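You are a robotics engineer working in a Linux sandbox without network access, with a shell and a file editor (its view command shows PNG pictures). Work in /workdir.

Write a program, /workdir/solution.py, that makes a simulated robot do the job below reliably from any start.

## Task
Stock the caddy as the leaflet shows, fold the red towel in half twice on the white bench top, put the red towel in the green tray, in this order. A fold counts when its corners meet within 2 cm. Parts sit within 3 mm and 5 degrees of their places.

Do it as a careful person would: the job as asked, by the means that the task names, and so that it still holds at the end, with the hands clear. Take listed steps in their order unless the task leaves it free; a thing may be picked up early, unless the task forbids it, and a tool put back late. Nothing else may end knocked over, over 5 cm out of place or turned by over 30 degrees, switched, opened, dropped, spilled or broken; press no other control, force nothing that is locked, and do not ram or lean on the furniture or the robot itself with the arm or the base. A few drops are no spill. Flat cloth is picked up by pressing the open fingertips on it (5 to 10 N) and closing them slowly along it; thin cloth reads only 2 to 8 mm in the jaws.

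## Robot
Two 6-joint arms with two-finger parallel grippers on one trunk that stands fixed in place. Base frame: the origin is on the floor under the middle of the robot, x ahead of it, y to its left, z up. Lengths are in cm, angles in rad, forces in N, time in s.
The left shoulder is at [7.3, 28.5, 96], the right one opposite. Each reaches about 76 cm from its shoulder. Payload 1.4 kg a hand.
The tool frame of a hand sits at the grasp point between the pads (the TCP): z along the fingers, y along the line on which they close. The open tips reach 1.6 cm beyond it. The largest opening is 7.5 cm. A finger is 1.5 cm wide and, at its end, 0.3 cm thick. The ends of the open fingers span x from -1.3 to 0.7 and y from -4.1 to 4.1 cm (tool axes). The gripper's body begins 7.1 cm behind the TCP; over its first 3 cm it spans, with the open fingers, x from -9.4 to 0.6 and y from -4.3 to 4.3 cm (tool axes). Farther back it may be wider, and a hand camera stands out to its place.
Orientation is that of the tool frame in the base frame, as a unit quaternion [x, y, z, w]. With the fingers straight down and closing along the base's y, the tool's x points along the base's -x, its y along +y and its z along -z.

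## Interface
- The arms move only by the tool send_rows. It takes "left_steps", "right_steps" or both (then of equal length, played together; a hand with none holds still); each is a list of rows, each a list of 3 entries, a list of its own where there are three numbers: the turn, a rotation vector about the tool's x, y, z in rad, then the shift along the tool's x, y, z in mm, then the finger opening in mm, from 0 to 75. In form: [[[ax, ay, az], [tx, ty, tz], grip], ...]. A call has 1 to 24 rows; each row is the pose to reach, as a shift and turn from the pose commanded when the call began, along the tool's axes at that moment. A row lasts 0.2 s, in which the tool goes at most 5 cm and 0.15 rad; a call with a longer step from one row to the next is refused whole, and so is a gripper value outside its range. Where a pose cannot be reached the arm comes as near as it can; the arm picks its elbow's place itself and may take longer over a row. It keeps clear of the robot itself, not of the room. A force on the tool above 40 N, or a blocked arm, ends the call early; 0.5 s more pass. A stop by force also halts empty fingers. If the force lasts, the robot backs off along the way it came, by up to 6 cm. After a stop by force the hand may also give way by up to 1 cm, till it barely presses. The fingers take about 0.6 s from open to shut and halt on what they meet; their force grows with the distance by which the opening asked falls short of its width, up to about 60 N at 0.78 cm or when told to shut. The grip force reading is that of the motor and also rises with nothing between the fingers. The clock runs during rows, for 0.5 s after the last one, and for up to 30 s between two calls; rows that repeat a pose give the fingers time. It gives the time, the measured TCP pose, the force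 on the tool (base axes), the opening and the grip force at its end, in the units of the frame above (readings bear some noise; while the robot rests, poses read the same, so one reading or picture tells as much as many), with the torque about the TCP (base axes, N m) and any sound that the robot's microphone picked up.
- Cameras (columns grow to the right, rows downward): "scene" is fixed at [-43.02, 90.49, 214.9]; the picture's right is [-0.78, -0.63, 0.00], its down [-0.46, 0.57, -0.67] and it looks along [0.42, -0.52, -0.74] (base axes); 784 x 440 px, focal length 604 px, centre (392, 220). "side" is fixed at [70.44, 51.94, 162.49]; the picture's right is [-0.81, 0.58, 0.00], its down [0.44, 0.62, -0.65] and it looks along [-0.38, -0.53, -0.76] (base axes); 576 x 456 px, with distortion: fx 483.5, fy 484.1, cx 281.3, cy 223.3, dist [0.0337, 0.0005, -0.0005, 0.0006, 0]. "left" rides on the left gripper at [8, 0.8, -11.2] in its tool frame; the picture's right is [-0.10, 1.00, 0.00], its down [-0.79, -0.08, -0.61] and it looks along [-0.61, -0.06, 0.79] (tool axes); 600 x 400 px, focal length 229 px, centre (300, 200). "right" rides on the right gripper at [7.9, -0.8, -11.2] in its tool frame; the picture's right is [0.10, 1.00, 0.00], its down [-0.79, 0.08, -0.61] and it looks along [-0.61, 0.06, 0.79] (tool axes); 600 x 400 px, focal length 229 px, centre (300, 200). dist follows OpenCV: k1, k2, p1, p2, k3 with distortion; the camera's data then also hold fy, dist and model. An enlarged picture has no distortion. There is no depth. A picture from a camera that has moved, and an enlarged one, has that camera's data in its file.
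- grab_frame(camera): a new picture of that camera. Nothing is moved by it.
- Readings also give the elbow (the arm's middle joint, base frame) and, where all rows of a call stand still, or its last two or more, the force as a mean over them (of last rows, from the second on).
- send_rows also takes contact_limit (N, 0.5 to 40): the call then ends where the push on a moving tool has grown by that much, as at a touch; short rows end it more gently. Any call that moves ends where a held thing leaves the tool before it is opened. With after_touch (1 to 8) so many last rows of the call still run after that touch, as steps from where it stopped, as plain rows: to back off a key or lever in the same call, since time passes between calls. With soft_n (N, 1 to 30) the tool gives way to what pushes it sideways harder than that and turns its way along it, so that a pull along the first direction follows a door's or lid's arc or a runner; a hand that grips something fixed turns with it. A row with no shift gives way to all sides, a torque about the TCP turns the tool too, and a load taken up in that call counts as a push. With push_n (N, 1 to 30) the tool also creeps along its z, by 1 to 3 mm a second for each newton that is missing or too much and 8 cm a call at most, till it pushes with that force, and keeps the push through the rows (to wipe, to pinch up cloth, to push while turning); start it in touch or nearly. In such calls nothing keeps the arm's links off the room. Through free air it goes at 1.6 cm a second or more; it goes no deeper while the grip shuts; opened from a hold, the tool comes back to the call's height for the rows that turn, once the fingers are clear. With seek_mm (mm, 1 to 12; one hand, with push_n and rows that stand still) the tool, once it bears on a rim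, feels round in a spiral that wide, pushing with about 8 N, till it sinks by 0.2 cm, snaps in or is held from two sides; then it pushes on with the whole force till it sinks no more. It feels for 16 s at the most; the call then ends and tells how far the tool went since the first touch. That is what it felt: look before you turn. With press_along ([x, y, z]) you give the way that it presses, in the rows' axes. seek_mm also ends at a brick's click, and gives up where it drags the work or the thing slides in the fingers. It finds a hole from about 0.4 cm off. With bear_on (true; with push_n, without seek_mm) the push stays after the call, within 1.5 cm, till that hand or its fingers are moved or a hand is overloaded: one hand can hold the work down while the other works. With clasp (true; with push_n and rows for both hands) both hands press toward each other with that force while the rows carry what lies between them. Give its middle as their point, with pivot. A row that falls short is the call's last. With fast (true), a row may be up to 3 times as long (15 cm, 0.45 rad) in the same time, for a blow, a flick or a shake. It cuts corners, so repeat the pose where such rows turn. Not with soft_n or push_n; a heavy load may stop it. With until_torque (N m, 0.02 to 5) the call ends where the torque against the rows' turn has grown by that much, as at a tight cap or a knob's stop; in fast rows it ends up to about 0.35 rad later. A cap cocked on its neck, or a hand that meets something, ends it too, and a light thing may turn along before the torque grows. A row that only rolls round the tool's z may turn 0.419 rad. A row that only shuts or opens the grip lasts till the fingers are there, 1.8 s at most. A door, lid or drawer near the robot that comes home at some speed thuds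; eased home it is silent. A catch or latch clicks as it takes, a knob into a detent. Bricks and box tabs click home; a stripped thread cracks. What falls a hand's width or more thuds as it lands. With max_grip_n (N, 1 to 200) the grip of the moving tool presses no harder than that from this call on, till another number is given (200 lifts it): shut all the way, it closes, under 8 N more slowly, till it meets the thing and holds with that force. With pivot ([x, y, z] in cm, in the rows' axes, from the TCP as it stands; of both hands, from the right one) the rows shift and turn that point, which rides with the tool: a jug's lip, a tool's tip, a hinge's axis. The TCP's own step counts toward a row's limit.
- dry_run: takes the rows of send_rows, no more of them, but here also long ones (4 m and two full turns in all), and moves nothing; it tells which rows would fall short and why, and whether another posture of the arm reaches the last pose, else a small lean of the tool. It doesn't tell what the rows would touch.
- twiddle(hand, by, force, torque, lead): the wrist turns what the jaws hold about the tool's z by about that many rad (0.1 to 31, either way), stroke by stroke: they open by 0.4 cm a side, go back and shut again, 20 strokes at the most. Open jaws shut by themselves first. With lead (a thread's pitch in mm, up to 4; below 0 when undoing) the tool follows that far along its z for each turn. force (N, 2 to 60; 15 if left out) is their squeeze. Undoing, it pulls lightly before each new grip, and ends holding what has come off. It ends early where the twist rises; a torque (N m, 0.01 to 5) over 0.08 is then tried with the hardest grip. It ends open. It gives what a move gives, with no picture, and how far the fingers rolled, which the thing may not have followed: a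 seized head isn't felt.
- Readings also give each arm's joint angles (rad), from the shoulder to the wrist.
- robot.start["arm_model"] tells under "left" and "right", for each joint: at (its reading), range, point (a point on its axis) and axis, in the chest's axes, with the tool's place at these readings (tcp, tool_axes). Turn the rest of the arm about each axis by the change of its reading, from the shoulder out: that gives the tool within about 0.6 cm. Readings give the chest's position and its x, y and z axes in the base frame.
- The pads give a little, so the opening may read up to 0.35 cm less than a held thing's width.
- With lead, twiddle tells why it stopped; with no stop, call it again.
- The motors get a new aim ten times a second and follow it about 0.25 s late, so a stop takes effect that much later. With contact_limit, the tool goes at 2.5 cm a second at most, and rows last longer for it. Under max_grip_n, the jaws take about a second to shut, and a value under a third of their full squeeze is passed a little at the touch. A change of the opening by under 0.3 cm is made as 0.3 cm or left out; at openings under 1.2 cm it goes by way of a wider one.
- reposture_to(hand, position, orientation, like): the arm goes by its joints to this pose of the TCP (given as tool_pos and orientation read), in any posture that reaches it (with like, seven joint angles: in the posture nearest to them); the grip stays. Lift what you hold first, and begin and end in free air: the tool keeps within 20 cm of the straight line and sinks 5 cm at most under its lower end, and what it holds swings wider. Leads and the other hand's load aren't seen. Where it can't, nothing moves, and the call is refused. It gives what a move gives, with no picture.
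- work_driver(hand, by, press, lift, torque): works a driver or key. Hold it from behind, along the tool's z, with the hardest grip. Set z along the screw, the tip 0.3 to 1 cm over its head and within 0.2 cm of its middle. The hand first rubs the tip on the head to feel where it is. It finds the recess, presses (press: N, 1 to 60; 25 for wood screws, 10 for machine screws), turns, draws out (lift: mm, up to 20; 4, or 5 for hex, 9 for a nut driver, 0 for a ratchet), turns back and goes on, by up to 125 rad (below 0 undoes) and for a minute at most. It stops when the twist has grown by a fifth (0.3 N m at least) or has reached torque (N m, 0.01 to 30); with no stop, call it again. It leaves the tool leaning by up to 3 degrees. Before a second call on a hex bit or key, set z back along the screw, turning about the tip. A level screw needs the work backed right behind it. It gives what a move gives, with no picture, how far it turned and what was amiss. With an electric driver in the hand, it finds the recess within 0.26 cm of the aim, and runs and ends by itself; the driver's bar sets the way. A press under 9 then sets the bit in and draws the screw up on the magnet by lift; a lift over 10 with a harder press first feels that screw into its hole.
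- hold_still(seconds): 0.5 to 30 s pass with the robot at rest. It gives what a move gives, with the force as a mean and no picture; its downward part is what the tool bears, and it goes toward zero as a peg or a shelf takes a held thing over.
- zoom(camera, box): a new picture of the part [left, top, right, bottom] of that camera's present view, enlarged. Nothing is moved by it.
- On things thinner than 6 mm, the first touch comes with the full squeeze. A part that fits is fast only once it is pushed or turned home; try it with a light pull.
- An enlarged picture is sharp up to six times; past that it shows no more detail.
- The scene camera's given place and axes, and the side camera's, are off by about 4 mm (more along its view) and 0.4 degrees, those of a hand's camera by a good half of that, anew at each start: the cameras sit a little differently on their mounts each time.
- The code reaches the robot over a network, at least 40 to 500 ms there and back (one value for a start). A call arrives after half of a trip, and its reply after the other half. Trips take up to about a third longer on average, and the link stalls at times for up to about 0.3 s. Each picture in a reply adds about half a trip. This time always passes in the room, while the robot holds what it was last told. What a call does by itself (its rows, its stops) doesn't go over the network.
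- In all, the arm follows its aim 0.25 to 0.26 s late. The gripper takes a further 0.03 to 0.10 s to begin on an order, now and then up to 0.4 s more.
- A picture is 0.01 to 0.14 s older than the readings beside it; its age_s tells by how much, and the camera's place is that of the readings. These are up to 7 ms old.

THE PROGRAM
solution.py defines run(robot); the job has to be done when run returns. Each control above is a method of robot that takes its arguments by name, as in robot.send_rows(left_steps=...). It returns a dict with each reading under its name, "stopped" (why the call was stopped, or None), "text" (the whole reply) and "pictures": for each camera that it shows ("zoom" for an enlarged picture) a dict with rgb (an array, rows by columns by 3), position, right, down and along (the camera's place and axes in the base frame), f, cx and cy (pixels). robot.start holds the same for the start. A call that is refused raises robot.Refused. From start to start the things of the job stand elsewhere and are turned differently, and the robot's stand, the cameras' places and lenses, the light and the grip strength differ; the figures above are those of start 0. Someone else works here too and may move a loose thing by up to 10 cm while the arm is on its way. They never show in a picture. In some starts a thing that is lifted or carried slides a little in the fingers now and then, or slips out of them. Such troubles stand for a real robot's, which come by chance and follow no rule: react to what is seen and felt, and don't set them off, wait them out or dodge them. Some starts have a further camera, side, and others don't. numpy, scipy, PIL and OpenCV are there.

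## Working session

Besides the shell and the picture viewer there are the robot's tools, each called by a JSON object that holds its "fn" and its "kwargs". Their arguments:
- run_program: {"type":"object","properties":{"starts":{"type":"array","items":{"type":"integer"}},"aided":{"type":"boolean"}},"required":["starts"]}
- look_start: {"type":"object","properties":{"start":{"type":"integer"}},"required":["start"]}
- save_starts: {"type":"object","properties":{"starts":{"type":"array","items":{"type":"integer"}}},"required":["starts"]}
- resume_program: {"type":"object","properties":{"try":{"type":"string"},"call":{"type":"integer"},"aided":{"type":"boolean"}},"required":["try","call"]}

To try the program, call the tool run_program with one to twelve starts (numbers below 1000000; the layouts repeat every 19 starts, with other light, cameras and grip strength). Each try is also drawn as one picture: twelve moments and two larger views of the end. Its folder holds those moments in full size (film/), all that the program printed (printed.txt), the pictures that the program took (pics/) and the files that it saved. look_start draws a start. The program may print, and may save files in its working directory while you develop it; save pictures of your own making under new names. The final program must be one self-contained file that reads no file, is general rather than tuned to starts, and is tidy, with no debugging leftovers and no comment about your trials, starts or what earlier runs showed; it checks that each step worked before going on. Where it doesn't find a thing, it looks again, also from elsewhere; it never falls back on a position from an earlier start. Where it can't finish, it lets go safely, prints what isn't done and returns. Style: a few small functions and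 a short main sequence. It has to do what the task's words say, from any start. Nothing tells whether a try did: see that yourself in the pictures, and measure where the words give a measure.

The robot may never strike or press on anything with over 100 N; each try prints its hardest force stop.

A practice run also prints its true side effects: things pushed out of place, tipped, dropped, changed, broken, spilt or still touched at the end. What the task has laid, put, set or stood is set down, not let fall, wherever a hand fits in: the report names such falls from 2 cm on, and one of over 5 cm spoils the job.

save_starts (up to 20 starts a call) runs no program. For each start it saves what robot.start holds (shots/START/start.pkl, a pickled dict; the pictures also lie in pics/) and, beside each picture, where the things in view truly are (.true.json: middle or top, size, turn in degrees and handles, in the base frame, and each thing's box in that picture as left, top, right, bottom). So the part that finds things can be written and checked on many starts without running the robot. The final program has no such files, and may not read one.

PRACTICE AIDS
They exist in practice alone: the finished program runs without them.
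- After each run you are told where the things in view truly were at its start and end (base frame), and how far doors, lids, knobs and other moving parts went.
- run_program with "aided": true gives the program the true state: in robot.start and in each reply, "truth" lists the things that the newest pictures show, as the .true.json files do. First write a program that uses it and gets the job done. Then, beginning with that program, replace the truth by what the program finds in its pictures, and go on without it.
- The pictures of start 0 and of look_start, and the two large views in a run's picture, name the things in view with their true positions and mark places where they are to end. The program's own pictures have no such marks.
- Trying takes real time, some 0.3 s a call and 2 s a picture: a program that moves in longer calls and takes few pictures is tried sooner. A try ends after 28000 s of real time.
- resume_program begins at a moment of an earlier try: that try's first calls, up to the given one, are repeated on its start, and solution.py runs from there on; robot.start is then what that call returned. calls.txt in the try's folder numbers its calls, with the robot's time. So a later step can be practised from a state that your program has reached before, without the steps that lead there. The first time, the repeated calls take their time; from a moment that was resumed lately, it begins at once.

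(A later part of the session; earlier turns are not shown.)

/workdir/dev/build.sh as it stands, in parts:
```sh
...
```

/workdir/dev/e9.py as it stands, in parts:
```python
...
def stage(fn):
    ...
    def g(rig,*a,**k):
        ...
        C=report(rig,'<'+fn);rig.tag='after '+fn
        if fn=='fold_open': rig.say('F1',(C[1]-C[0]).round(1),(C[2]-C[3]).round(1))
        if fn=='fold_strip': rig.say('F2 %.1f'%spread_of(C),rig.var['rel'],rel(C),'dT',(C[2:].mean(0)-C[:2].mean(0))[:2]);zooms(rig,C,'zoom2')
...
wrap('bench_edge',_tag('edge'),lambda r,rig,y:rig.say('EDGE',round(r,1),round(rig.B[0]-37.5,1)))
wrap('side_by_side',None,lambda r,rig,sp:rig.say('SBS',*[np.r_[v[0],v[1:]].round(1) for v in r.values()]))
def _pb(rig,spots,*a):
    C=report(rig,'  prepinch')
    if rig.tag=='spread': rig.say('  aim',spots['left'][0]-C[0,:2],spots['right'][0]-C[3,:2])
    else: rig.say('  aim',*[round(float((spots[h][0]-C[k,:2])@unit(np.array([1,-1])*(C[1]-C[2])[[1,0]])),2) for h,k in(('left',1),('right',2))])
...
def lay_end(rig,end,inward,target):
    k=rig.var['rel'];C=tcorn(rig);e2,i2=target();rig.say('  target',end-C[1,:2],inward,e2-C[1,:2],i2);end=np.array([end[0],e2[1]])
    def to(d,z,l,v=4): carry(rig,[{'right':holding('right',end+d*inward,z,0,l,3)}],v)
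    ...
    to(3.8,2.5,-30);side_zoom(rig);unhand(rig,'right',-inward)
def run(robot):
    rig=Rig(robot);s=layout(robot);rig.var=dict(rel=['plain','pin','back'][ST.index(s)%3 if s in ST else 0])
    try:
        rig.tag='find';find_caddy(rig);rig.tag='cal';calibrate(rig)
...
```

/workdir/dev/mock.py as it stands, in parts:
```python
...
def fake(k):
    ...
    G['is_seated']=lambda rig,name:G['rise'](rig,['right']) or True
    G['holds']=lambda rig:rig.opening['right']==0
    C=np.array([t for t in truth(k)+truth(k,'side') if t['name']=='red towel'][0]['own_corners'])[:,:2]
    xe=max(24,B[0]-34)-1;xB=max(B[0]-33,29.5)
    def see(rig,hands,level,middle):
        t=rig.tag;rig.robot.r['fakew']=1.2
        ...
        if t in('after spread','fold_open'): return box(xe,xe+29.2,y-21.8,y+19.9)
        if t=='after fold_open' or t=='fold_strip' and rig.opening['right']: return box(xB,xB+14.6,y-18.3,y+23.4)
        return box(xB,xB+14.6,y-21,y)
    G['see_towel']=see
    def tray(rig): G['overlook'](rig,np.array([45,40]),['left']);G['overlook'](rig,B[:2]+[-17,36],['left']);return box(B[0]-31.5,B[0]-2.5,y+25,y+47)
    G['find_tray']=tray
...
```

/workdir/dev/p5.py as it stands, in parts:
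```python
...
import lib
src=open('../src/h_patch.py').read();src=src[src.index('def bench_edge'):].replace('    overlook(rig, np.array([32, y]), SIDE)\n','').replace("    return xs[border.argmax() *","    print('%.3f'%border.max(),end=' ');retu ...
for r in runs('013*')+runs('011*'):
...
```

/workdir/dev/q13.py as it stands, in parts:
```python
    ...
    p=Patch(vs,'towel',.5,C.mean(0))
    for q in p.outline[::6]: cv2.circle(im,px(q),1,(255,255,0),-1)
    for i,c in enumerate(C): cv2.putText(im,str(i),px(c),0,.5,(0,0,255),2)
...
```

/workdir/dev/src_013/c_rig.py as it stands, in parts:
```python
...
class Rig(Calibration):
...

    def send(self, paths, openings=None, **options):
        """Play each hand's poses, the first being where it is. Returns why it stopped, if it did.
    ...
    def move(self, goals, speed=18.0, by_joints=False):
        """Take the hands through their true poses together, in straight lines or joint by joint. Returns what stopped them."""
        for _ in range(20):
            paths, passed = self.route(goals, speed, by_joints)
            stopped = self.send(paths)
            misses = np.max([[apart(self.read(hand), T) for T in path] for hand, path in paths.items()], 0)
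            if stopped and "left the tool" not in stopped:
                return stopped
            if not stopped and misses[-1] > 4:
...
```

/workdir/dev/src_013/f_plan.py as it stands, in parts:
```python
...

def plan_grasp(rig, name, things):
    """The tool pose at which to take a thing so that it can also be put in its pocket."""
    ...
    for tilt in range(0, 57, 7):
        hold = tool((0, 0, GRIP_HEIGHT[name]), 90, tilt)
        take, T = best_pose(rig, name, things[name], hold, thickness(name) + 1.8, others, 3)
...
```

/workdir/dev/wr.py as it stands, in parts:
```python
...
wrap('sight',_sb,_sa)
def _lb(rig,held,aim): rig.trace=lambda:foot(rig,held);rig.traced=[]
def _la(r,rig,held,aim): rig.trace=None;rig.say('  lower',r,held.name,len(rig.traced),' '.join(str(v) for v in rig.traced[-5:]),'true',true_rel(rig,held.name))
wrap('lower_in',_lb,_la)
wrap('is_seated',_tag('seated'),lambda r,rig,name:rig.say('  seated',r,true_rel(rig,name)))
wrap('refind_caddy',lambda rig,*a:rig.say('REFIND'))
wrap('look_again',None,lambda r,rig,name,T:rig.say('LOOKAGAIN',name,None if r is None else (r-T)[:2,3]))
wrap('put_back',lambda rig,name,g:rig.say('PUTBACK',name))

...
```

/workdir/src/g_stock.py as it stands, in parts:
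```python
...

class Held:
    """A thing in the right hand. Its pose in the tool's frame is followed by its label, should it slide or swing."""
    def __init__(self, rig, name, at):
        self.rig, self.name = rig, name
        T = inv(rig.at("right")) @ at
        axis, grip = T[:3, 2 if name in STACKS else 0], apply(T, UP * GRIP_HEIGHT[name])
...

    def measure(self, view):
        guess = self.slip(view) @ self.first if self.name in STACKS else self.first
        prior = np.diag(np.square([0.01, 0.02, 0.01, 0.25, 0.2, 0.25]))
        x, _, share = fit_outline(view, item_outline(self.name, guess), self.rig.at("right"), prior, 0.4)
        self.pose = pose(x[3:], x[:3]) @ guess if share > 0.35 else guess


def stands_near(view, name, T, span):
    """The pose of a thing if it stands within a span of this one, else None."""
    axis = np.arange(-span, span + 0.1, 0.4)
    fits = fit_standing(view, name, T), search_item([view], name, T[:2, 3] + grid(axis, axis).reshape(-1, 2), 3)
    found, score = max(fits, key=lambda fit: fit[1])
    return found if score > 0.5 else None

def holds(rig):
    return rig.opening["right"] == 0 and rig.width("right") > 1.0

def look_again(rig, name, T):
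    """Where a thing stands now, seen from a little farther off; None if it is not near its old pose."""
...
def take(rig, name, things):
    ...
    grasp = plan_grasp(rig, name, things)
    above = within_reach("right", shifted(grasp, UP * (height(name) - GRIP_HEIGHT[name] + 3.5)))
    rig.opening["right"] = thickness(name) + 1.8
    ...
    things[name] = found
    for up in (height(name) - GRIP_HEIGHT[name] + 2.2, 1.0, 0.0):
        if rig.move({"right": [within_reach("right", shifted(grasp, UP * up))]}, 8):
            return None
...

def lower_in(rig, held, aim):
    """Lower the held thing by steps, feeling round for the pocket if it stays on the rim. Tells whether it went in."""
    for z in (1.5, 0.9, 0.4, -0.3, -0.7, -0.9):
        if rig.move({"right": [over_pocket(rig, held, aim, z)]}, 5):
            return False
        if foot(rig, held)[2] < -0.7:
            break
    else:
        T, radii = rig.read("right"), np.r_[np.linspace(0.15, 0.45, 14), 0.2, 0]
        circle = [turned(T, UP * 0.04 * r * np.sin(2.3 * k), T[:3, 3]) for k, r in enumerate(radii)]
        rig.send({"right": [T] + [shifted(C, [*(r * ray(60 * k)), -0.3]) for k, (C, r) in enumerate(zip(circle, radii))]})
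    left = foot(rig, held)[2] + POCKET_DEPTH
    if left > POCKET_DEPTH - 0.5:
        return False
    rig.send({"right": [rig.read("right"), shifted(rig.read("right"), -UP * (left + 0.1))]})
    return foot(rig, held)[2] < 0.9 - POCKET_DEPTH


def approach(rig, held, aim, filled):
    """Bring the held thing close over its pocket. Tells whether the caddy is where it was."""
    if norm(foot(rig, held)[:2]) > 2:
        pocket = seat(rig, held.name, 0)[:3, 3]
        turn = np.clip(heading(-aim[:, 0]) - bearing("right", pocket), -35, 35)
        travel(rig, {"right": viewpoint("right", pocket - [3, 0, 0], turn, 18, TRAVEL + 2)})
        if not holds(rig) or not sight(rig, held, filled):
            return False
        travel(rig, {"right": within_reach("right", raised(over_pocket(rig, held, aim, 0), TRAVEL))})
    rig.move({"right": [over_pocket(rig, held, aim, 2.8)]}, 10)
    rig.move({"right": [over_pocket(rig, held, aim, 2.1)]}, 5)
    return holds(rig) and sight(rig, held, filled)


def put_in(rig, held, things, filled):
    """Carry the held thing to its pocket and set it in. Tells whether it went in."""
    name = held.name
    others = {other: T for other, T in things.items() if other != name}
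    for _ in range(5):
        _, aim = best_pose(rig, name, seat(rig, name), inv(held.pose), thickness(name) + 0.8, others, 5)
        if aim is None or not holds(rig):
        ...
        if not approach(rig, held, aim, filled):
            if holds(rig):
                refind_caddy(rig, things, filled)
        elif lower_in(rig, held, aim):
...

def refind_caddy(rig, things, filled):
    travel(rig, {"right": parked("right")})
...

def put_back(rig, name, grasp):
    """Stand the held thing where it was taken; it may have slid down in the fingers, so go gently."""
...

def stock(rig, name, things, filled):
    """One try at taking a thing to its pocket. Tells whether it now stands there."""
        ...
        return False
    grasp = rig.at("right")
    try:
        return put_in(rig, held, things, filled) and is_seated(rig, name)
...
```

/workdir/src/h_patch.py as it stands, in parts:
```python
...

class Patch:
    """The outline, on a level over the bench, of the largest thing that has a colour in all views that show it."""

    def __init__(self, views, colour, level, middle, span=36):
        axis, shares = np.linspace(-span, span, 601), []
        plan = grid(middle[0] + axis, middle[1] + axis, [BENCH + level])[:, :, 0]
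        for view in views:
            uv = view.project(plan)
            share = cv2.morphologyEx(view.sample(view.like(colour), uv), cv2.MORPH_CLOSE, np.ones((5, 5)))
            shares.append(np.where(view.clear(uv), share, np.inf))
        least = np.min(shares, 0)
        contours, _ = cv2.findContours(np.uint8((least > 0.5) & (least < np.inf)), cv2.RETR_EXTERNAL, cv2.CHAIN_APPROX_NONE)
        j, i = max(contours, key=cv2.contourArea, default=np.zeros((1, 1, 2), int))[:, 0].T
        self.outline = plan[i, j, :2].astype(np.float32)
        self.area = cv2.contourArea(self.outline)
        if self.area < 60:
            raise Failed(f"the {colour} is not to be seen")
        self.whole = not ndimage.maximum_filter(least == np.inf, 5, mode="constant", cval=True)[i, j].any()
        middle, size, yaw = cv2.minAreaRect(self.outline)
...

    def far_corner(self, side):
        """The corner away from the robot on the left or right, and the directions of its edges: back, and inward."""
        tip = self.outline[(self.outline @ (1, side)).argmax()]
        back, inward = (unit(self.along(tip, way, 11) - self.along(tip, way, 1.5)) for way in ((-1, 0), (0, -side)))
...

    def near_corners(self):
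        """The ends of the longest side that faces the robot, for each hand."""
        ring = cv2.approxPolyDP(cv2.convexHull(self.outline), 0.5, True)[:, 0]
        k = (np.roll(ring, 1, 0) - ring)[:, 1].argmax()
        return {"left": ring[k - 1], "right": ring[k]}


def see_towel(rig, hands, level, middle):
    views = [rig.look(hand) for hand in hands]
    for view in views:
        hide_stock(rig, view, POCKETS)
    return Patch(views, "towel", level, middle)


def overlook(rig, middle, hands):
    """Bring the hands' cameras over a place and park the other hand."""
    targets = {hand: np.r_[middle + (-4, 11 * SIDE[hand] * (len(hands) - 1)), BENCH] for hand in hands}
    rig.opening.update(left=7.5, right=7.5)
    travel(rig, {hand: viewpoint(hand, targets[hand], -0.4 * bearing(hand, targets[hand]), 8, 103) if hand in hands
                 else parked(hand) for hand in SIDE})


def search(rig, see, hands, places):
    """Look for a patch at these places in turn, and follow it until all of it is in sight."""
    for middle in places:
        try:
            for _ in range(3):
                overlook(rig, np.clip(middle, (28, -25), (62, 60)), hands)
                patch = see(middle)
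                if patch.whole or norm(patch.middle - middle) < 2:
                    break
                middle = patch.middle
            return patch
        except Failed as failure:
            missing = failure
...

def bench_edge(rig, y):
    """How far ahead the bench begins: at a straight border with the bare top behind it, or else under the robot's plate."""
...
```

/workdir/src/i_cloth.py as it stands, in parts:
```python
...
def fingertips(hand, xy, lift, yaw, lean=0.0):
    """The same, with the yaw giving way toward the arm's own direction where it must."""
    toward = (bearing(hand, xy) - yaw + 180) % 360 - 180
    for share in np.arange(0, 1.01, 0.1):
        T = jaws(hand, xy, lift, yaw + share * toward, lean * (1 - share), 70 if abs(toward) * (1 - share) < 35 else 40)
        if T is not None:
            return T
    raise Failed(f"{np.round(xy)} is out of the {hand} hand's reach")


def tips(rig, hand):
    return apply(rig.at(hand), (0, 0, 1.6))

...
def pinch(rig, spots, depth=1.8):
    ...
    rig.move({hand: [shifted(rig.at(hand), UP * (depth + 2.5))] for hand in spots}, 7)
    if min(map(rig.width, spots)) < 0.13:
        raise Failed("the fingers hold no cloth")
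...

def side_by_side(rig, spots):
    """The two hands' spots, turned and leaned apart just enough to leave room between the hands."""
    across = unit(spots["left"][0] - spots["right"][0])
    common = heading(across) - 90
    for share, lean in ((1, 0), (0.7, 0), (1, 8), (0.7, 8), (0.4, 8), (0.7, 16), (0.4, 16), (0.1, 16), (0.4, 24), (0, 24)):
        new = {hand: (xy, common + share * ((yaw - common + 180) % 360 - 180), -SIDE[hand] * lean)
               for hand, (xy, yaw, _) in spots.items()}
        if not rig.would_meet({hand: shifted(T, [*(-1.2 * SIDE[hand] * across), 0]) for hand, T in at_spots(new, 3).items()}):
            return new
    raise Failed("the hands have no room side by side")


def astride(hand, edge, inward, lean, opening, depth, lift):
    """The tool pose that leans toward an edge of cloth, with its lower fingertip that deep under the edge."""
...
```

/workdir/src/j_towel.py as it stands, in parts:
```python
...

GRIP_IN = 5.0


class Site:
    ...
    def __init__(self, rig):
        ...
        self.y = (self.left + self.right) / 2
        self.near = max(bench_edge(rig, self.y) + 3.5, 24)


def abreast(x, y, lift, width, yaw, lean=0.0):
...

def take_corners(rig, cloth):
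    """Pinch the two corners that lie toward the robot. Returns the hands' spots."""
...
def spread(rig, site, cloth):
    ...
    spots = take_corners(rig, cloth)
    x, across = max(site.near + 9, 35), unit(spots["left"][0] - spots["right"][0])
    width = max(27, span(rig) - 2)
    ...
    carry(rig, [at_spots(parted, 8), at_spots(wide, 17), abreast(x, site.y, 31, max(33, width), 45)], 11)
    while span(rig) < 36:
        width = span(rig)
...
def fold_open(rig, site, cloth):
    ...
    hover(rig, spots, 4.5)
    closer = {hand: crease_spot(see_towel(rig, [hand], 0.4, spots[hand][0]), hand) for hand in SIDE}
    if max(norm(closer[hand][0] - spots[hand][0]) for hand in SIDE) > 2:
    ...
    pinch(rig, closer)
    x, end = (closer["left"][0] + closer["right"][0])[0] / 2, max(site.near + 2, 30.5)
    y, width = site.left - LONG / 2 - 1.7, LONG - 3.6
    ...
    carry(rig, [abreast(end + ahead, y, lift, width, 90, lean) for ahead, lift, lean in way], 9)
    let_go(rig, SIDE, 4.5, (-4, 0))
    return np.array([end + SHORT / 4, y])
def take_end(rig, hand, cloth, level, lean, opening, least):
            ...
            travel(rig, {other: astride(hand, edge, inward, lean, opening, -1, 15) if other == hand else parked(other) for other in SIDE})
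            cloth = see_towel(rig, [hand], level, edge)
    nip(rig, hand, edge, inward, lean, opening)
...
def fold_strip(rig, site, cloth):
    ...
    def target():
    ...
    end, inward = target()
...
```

View /workdir/v/a.png

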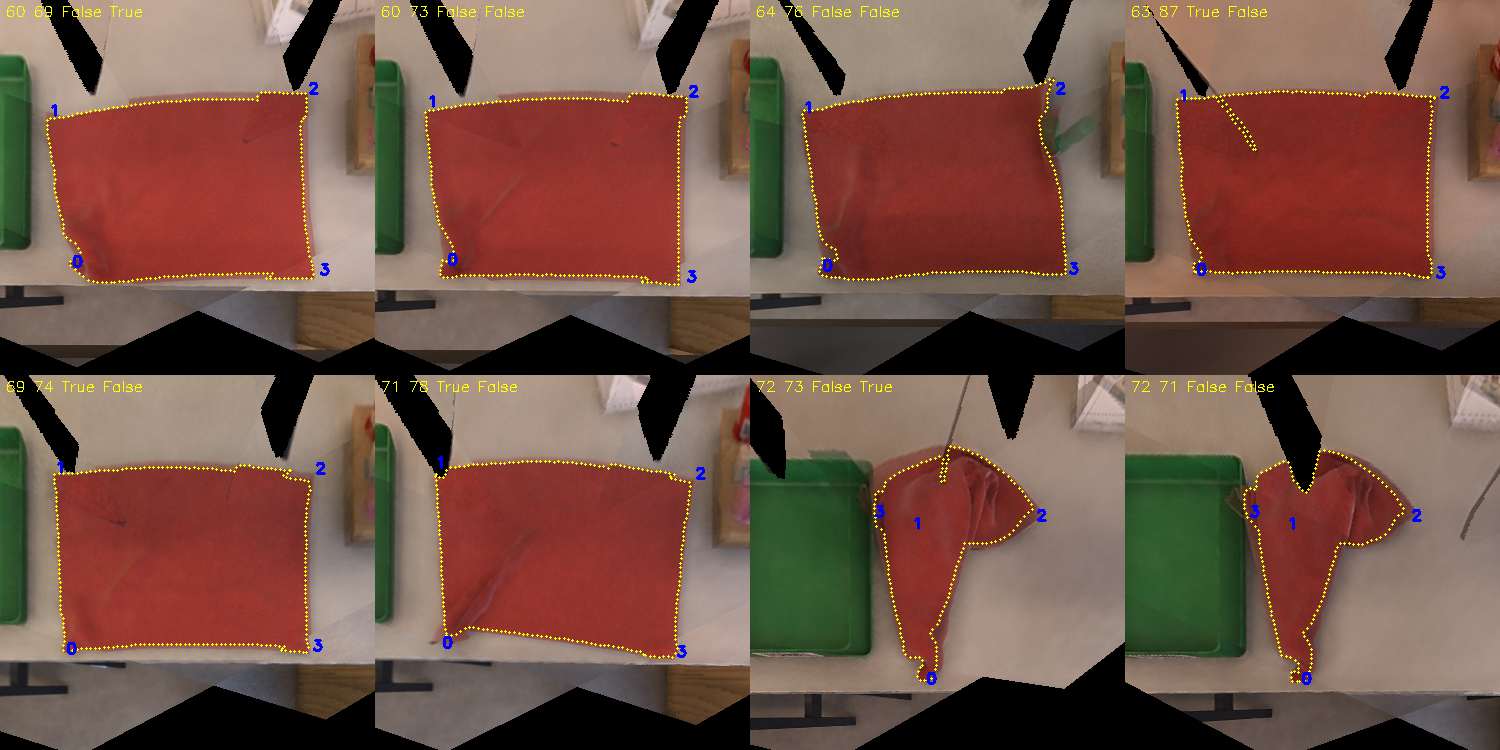

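```bash
cd /workdir; cp -r src dev/src_014; python3 - <<'E'
def edit(p,*pairs):
    s=open(p).read()
    for a,b in pairs:
        if isinstance(a,tuple):
            i=s.index(a[0]);j=s.index(a[1],i) if a[1] else len(s);s=s[:i]+b+s[j:]
        else:
            assert s.count(a)==1,(p,a,s.count(a));s=s.replace(a,b)
    open(p,'w').write(s)
open('dev/ed.py','w').write('''def edit(p,*pairs):
    s=open(p).read()
    for a,b in pairs:
        if isinstance(a,tuple):
            i=s.index(a[0]);j=s.index(a[1],i) if a[1] else len(s);s=s[:i]+b+s[j:]
        else:
            assert s.count(a)==1,(p,a,s.count(a));s=s.replace(a,b)
    open(p,'w').write(s)
''')
edit('src/c_rig.py',
('''    def send(self, paths''','''    def holds(self, hand):
        return self.opening[hand] == 0 and self.width(hand) > 0.13

    def send(self, paths'''),
('''        for _ in range(20):
            paths, passed''','''        laden = [hand for hand in goals if self.holds(hand)]
        for _ in range(20):
            paths, passed'''),
('''            if stopped and "left the tool" not in stopped:
''','''            if not all(map(self.holds, laden)):
                return "the held thing has slipped out"
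            if stopped and "left the tool" not in stopped:
'''))
edit('src/f_plan.py',
('''def plan_grasp(''','''def grip_on(name, tilt):
    """The tool's pose in a thing's frame. A tall thing is held short, clear of the palm, and lower by a well tilted hand."""
    tall = height(name) > 10
    return tool((0, 0, GRIP_HEIGHT[name] - tall * (tilt > 40)), 90, tilt) @ pose((0, 0, -0.6 * tall))


def plan_grasp('''),
('hold = tool((0, 0, GRIP_HEIGHT[name]), 90, tilt)','hold = grip_on(name, tilt)'))
edit('src/g_stock.py',
(('    def measure(self','def stands_near'),'''    def measure(self, view):
        """Find it in a picture; if the fingers are at another width, it has slid until its neck or cap caught."""
        guesses = [self.slip(view) @ self.first if self.name in STACKS else self.first]
        if abs(self.rig.width("right") - self.width) > 0.25:
            guesses += [self.first @ pose((0, 0, -down)) for down in np.arange(1, 7, 0.4)]
        prior = np.diag(np.square([0.015, 0.025, 0.015, 0.25, 0.2, 0.25]))
        fits = [fit_outline(view, item_outline(self.name, guess), self.rig.at("right"), prior, 0.4) for guess in guesses]
        guess, (x, _, share) = max(zip(guesses, fits), key=lambda option: option[1][2])
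        self.pose = pose(x[3:], x[:3]) @ guess if share > 0.35 else guesses[0]


'''),
('self.rig, self.name = rig, name\n','self.rig, self.name, self.width, self.stood = rig, name, rig.width("right"), at\n'),
(('def holds(rig)','def look_again'),''),
('''    for up in (height(name) - GRIP_HEIGHT[name] + 2.2, 1.0, 0.0):
        if rig.move({"right": [within_reach("right", shifted(grasp, UP * up))]}, 8):''','''    for z in (BENCH + height(name) + 2.2, grasp[2, 3] + 1, grasp[2, 3]):
        if rig.move({"right": [within_reach("right", raised(grasp, z))]}, 8):'''),
('shifted(grasp, UP * (height(name) - GRIP_HEIGHT[name] + 3.5))','raised(grasp, BENCH + height(name) + 3.5)'),
(('def lower_in(','def approach('),'''def lower_in(rig, held, aim):
    """Lower the held thing by steps, straight into its pocket."""
    for z in (1.5, 0.9, 0.4, -0.3, -0.7):
        if rig.move({"right": [over_pocket(rig, held, aim, z)]}, 5) or foot(rig, held)[2] < -0.7:
            break


def tip_in(rig, held, aim, aside, others):
    """Dip the thing's near edge into the pocket, draw it back against the pocket's wall and stand it up there."""
    upright, radius = over_pocket(rig, held, aim, 0), POCKETS[held.name][2] or SLOT[1]
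    across = unit(upright[:3, 1] * [1, 1, 0])
    ahead = np.cross(across, UP)
    edge = seat(rig, held.name, 0)[:3, 3] - radius * ahead

    def at(tip, far, side, z):
        return shifted(turned(upright, -tip * across, edge), far * ahead + (aside + side) * across + z * UP)

    tip = min(0.55 / radius, 0.32)
    while tip > 0.1 and (clearance(rig, at(tip, 0, 0, -0.5), held.width, others) < 0 or not reachable("right", at(tip, 0.5, 0, 1.5))):
        tip -= 0.03
    if not any(rig.move({"right": [at(tip, 0.5, 0, z)]}, 5) for z in (1.5, 0.7, 0.1)):
        slide = [at(tip, 0.5 - 1.3 * t, 0.3 * np.sin(4 * np.pi * t), -1.1) for t in np.linspace(0, 1, 13)]
        rig.send({"right": [rig.at("right")] + slide + [at(tip * t, -0.2 - 0.6 * t, 0, -1.3) for t in np.linspace(1, 0, 9)]})


def push_home(rig, held):
    """Push the held thing to the pocket's floor if its foot has entered. Tells whether it is there."""
    left = foot(rig, held)[2] + POCKET_DEPTH
    if left < POCKET_DEPTH - 0.5:
        rig.send({"right": [rig.read("right"), shifted(rig.read("right"), -UP * (left + 0.1))]})
    return foot(rig, held)[2] < 0.9 - POCKET_DEPTH


'''),
('if not holds(rig) or not sight','if not rig.holds("right") or not sight'),
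('return holds(rig) and sight','return rig.holds("right") and sight'),
(('    for _ in range(5):\n        _, aim','def refind_caddy'),'''    for aside in ASIDES:
        _, aim = best_pose(rig, name, seat(rig, name), inv(held.pose), thickness(name) + 0.8, others, 5)
        if aim is None or not rig.holds("right"):
            return False
        if not approach(rig, held, aim, filled):
            if rig.holds("right"):
                refind_caddy(rig, things, filled)
            continue
        if aside is None:
            lower_in(rig, held, aim)
        else:
            tip_in(rig, held, aim, aside, others)
        if push_home(rig, held):
            rig.grip(["right"], [thickness(name) + 1.0] * 2)
            return True
        rig.move({"right": [within_reach("right", shifted(rig.at("right"), UP * 4))]}, 8)
    return False


'''),
('class Held:','ASIDES = (None, 0, 0.25, -0.25, None, 0)\n\n\nclass Held:'),
(('def put_back(','def stock('),'''def put_back(rig, held):
    """Stand the held thing gently where it was taken."""
    T = held.stood @ inv(held.pose)
    travel(rig, {"right": within_reach("right", raised(T, TRAVEL))})
    for up, speed in ((3, 10), (-0.3, 3)):
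        rig.move({"right": [within_reach("right", shifted(T, UP * up), pivot=held.stood[:3, 3])]}, speed)
    rig.grip(["right"], [thickness(held.name) + 1.8] * 2)


'''),
('''    grasp = rig.at("right")
    try:''','''    try:'''),
('''        if holds(rig):
            put_back(rig, name, grasp)''','''        if rig.holds("right"):
            put_back(rig, held)'''))
edit('src/h_patch.py',
(('class Patch:','        self.outline = plan'),'''class Patch:
    """The outline, on a level over the bench, of the largest thing that has a colour. Near views count most."""

    def __init__(self, views, colour, level, middle, span=36):
        axis, shares, weights = np.linspace(-span, span, 601), [], []
        plan = grid(middle[0] + axis, middle[1] + axis, [BENCH + level])[:, :, 0]
        for view in views:
            uv = view.project(plan)
            shares.append(cv2.morphologyEx(view.sample(view.like(colour), uv), cv2.MORPH_CLOSE, np.ones((5, 5))))
            inside = np.clip(cv2.distanceTransform(np.uint8(view.clear(uv)), cv2.DIST_L2, 3) / 25 - 0.1, 0, 1)
            weights.append(inside ** 2 * (40 / norm(plan - view.T[:3, 3], axis=2)) ** 8)
        seen = np.sum(weights, 0)
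        contours, _ = cv2.findContours(np.uint8(np.sum(np.multiply(shares, weights), 0) > 0.5 * seen), cv2.RETR_EXTERNAL, cv2.CHAIN_APPROX_NONE)
        j, i = max(contours, key=cv2.contourArea, default=np.zeros((1, 1, 2), int))[:, 0].T
'''),
('''        if self.area < 60:''','''        if self.area < 25:'''),
('ndimage.maximum_filter(least == np.inf, 5, mode="constant", cval=True)[i, j].any()','ndimage.maximum_filter(seen < 0.02, 9, mode="constant", cval=True)[i, j].any()'),
('def far_corner(self, side):','def far_corner(self, side, ahead=1.0):'),
('(self.outline @ (1, side)).argmax()','(self.outline @ (ahead, side)).argmax()'),
(('    def near_corners','def overlook'),'''    def near_corners(self):
        """The ends of the side that faces the robot, for each hand."""
        if self.area > 0.7 * LONG * SHORT:
            return {hand: self.outline[(self.outline @ (-1, side)).argmax()] for hand, side in SIDE.items()}
        ring = cv2.approxPolyDP(cv2.convexHull(self.outline), 0.5, True)[:, 0]
        k = (np.roll(ring, 1, 0) - ring)[:, 1].argmax()
        return {"left": ring[k - 1], "right": ring[k]}

    def other_corners(self):
        """The corners, other than the near pair, that are most likely the ends of a long side, for each hand."""
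        ring = cv2.approxPolyDP(cv2.convexHull(self.outline[self.outline[:, 0] < 64]), 1.2, True)[:, 0]
        sharp = 1 + (unit(np.roll(ring, 1, 0) - ring) * unit(np.roll(ring, -1, 0) - ring)).sum(1)
        near = np.array(list(self.near_corners().values()))

        def promise(i, j):
            length, tried = norm(ring[i] - ring[j]), norm(ring[[i, j]] - near) < 5
            return length * (length < LONG + 2) - 30 * tried + 6 * min(sharp[i], sharp[j], 1) + np.random.normal(0, 1.5)

        pairs = [(i, j) for i in range(len(ring)) for j in range(len(ring)) if ring[i, 1] > ring[j, 1]]
        return dict(zip(SIDE, ring[list(max(pairs, key=lambda pair: promise(*pair)))]))


def bench_views(rig, hands):
    views = [rig.look(hand) for hand in hands]
    for view in views:
        hide_stock(rig, view, POCKETS)
    return views


def see_towel(rig, hand, level, middle):
    return Patch(bench_views(rig, [hand]), "towel", level, middle)


'''),
(('def search(','def bench_edge'),'''def search(rig, colour, level, hands, places):
    """Look for a patch at these places in turn, and go on looking round it until all of it has been seen."""
    for middle in places:
        views = []
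        try:
            for aside in ((0, 0), (6, 0), (-5, 0), (0, 7), (0, -7)):
                overlook(rig, np.clip(np.add(middle, aside), (28, -25), (62, 60)), hands)
                views += bench_views(rig, hands)
                patch = Patch(views, colour, level, middle)
                middle = patch.middle
                if patch.whole:
                    break
            if patch.area > 150:
                return patch
        except Failed:
            continue
    raise Failed(f"the {colour} is not to be seen")


def find_towel(rig, middle):
    return search(rig, "towel", 0.5, SIDE, [middle, (35, 15), (55, -10), (55, 25)])


def find_tray(rig):
    return search(rig, "tray", 3.5, ["left"], [(45, 40), (35, 55), (58, 25), (35, 15)])


'''))
edit('src/i_cloth.py',
(('    toward = (bearing','    raise Failed(f"{np.round(xy)}'),'''    toward = (bearing(hand, xy) - yaw + 180) % 360 - 180
    for share in np.arange(0, 1.01, 0.1):
        T = jaws(hand, xy, lift, yaw + share * toward, lean * (1 - share), 70 if abs(toward) * (1 - share) < 35 else 40)
        if T is not None:
            return T
    for turn in (20, -20, 40, -40, 60, -60):
        T = jaws(hand, xy, lift, yaw + turn)
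        if T is not None:
            return T
'''),
('if min(map(rig.width, spots)) < 0.13:','if not all(map(rig.holds, spots)):'),
(('def side_by_side','def astride'),'''def side_by_side(rig, spots):
    """The two hands' spots, with the yaws turned apart just enough to leave room between the hands; None if there is none."""
    across = unit(spots["left"][0] - spots["right"][0])
    common = heading(across) - 90
    for share in np.arange(1, -0.25, -0.15):
        new = {hand: (xy, common + share * ((yaw - common + 180) % 360 - 180), 0) for hand, (xy, yaw, _) in spots.items()}
        if not rig.would_meet({hand: shifted(T, [*(-1.2 * SIDE[hand] * across), 0]) for hand, T in at_spots(new, 3).items()}):
            return new
    return None


'''))
edit('src/j_towel.py',
(('def take_corners','    x, across = max'),'''def take_corners(rig, spots, inward):
    """Pinch the cloth just inside its corner at each hand's spot, after a closer look. Returns the spots then."""
    hover(rig, spots, 3.8)
    closer = {}
    for hand, (xy, yaw, lean) in spots.items():
        off = see_towel(rig, hand, 0.4, xy).outline - xy + 1.2 * inward[hand]
        tip = off[(off @ inward[hand] + 0.4 * norm(off, axis=1)).argmin()]
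        if norm(tip) > 4:
            raise Failed("the towel's corner is not where it was")
        closer[hand] = xy + tip, yaw, lean
    pinch(rig, closer)
    return closer


def take_side(rig, cloth, corners):
    """Pinch two corners. If they lie too close for both hands, draw the right one away and look anew."""
    for _ in range(3):
        inward = {hand: unit(cloth.middle - corner) for hand, corner in corners.items()}
        spots = {hand: (corners[hand] + 1.2 * way, np.clip((heading(way) + 90) % 180 - 90, -50, 50), 0) for hand, way in inward.items()}
        both = side_by_side(rig, spots)
        if both:
            return take_corners(rig, both, inward)
        travel(rig, {"left": parked("left")})
        xy, yaw, _ = take_corners(rig, {"right": spots["right"]}, inward)["right"]
        away = xy + 7 * unit(xy - spots["left"][0])
        carry(rig, [at_spots({"right": (away, yaw, 0)}, lift) for lift in (3, 1)], 6)
        let_go(rig, ["right"])
        cloth = find_towel(rig, cloth.middle)
        corners = cloth.near_corners()
    raise Failed("the hands have no room side by side")


def spread(rig, site, cloth):
    """Lift the towel by two corners, draw it taut and drag it down flat toward the robot."""
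    askew = site.handled and cloth.area < 0.7 * LONG * SHORT
    spots = take_side(rig, cloth, cloth.other_corners() if askew else cloth.near_corners())
'''),
('''    while span(rig) < 36:''','''    site.handled = True
    while span(rig) < 36:'''),
('''        self.near = max(bench_edge(rig, self.y) + 3.5, 24)
''','''        self.near = max(bench_edge(rig, self.y) + 3.5, 24)
        self.handled = False
'''),
('see_towel(rig, [hand], 0.4, spots[hand][0])','see_towel(rig, hand, 0.4, spots[hand][0])'),
('see_towel(rig, [hand], level, edge)','see_towel(rig, hand, level, edge)'),
('see_towel(rig, ["right"], 1.0, tips(rig, "right")).far_corner(1)','see_towel(rig, "right", 1.0, tips(rig, "right")).far_corner(1, 0.3)'),
('''    end, inward = target()
''','''    end, inward = target()
    if abs(end[0] - x) > 5 or inward[1] > -0.9:
        raise Failed("the strip does not lie straight")
'''),
('see_towel(rig, ["left"], 1.8, tray.middle)','see_towel(rig, "left", 1.8, tray.middle)'),
(('    x, end = (closer','    let_go(rig, SIDE, 4.5'),'''    x, end = (closer["left"][0] + closer["right"][0])[0] / 2, max(site.near + 2, 30.5 + (LEAN[0] - 30) * 0.17)
    y, width = site.left - LONG / 2 - 1.7, LONG - 3.6
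    carry(rig, [abreast(x, y, lift, width, 90) for lift in (8, 17)], 8)
    way = [(20, 16, 0), (17, 12, 0), (10, 8, 0.3), (5.5, 4.7, 0.7), (2.5, 3.2, 1), (0, 1.6, 1)]
    carry(rig, [abreast(end + ahead, y, lift, width, 90, lean * LEAN[0]) for ahead, lift, lean in way], 9)
'''),
('GRIP_IN = 5.0\n','GRIP_IN = 5.0\nLEAN = [30]\n'))
E
grep -n "holds(rig)" src/*.py dev/wr.py dev/mock.py; cd dev; sed -i 's/for q in p.outline/p.whole\n    for q in p.outline/' q13.py;  python3 q13.py "[('014_start%d'%s,k) for s,k in((60,0),(60,1),(64,0),(63,0),(69,0),(71,1),(72,1),(72,4))]" 'after spread'
```

```text
(no output)
```

View /workdir/v/a.png

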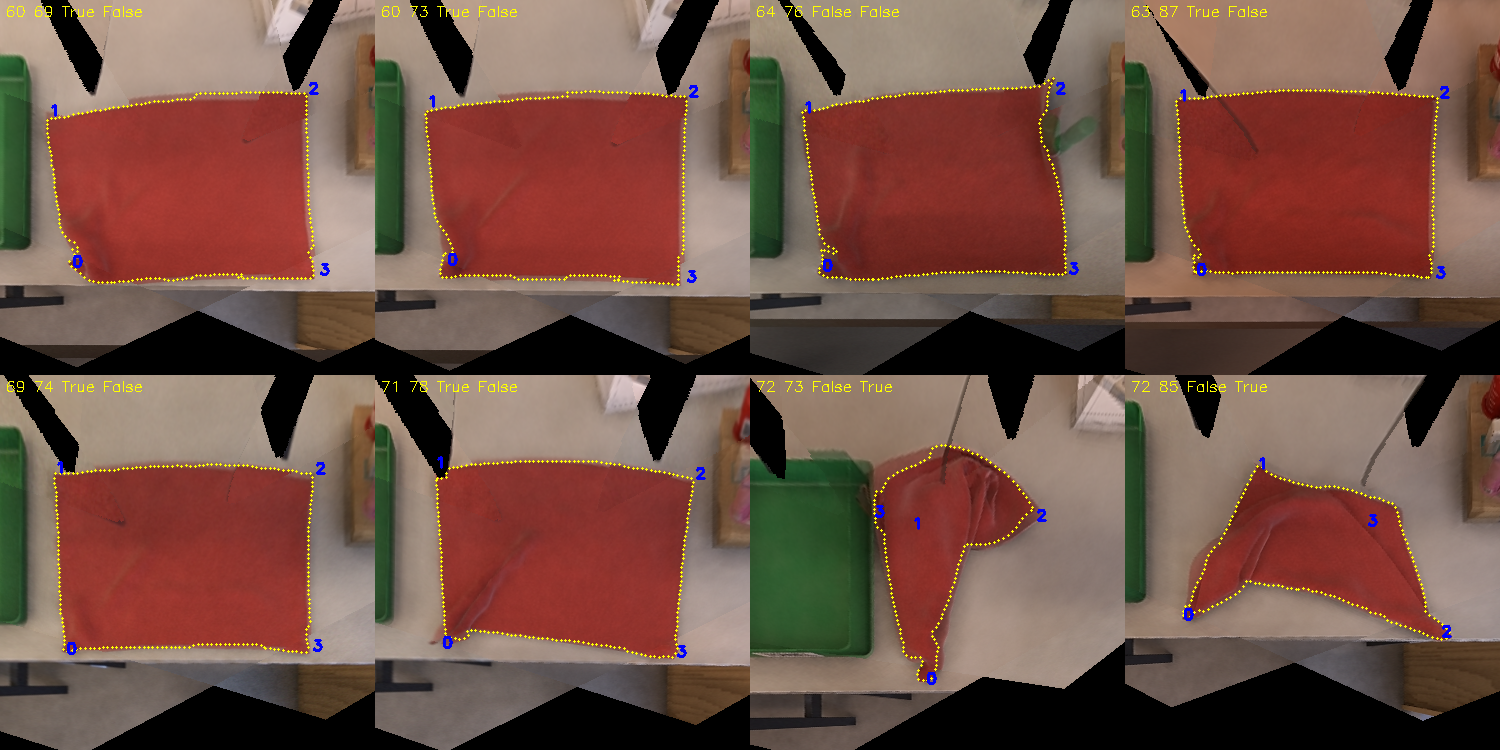

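```bash
cd /workdir/dev; python3 - <<'E'
from ed import edit
edit('wr.py',
(('def _lb(','wrap(\'is_seated\''),'''def _lb(rig,held,aim,*a): rig.trace=lambda:foot(rig,held);rig.traced=[];rig.how='tip %s'%a[0] if a else 'low'
def _la(r,rig,held): rig.trace=None;rig.say('  lower',r,held.name,rig.how,getattr(rig,'inj',None),' '.join(str(v) for v in rig.traced[-3:]),'true',true_rel(rig,held.name));rig.inj=None
wrap('lower_in',_lb);wrap('tip_in',_lb);wrap('push_home',None,_la)
'''),
("lambda rig,name,g:rig.say('PUTBACK',name)","lambda rig,held:rig.say('PUTBACK',held.name)"))
edit('e9.py',
("lambda r,rig,sp:rig.say('SBS',*[np.r_[v[0],v[1:]].round(1) for v in r.values()])","lambda r,rig,sp:rig.say('SBS',*[np.r_[v[0],v[1:]].round(1) for v in (r or {}).values()])"),
("if rig.tag=='spread': rig.say('  aim',spots['left'][0]-C[0,:2],spots['right'][0]-C[3,:2])","if rig.tag=='spread': rig.say('  aim',*[(int(k),v[0]-C[k,:2]) for v in spots.values() for k in [norm(C[:,:2]-v[0],axis=1).argmin()]])"),
("rig.say('F1',","rig.say('F1',LEAN[0],"),
(";end=np.array([end[0],e2[1]])",""),
("if s in ST else 0])\n","if s in ST else 0]);LEAN[0]=[30,45,58][(ST.index(s)//3+ST.index(s))%3]\n"),
("def run(robot):","""ASIDES=('inj',None,0,.25,-.25,0)
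_ti=tip_in;_op=over_pocket
def over_pocket(rig,held,aim,z): return shifted(_op(rig,held,aim,z),[*rig.inj,0]) if getattr(rig,'inj',None) is not None else _op(rig,held,aim,z)
def tip_in(rig,held,aim,aside,others):
    if aside=='inj':
        a,b=np.random.choice([-.35,-.2,0,.2,.35]),np.random.choice([-.25,0,.25]);h=heading(-aim[:,0]);rig.inj=a*ray(h+90)+b*ray(h);_ti(rig,held,aim,0,others);rig.inj=None;rig.how='inj %.2f %.2f'%(a,b)
    else: _ti(rig,held,aim,aside,others)
def run(robot):"""))
edit('mock.py',
("    G['holds']=lambda rig:rig.opening['right']==0\n",""),
("def see(rig,hands,level,middle):","def see(rig,hands=0,level=0,middle=0):"),
("    G['see_towel']=see\n","    G['see_towel']=see;G['find_towel']=lambda rig,m:G['overlook'](rig,np.clip(m,(28,-25),(62,60)),SIDE) or G['overlook'](rig,np.clip(m+(6,0),(28,-25),(62,60)),SIDE) or G['overlook'](rig,np.clip(m-(5,0),(28,-25),(62,60)),SIDE) or see(rig)\n"),
("return box(xB,xB+14.6,y-18.3,y+23.4)\n","return box(xB,xB+14.6,y-18.3,y+23.4)\n        if t=='fold_strip': return box(xB,xB+14.6,y-25,y-4)\n"),
("xB=max(B[0]-33,29.5)","xB=max(B[0]-33,33)"))
E
cd ..; dev/build.sh dev/xlog.py dev/tab.py dev/wr.py dev/e9.py; cd dev; python3 mock.py "[18,2,0,15,14]" 1 2>&1 | cut -c1-170 | head -60
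```

```text
1781 solution.py
[382 14 p42] DONE False
[382 13 p44] DONE False
[382 15 p42] DONE False
[377 13 p42] DONE False
[376 13 p42] DONE False
===== 18
===== 2
===== 0
===== 15
===== 14
```

```bash
cd /workdir; sed -i 's/^ST=.*/ST=[18,2,1,5,10,11,13,16,17,7,0,8]/' dev/e9.py; dev/build.sh dev/xlog.py dev/tab.py dev/wr.py dev/e9.py; cd dev; python3 mock.py "[1,5,10,11,13,16,17]" 2>&1 | cut -c1-170 | head -30
```

```text
1781 solution.py
[149 1 p8] DONE False
[147 1 p8] DONE False
[148 1 p10] DONE False
[146 1 p8] DONE False
[148 1 p8] DONE False
[148 1 p10] DONE False
[147 1 p8] DONE False
===== 1
===== 5
===== 10
===== 11
===== 13
===== 16
===== 17
```

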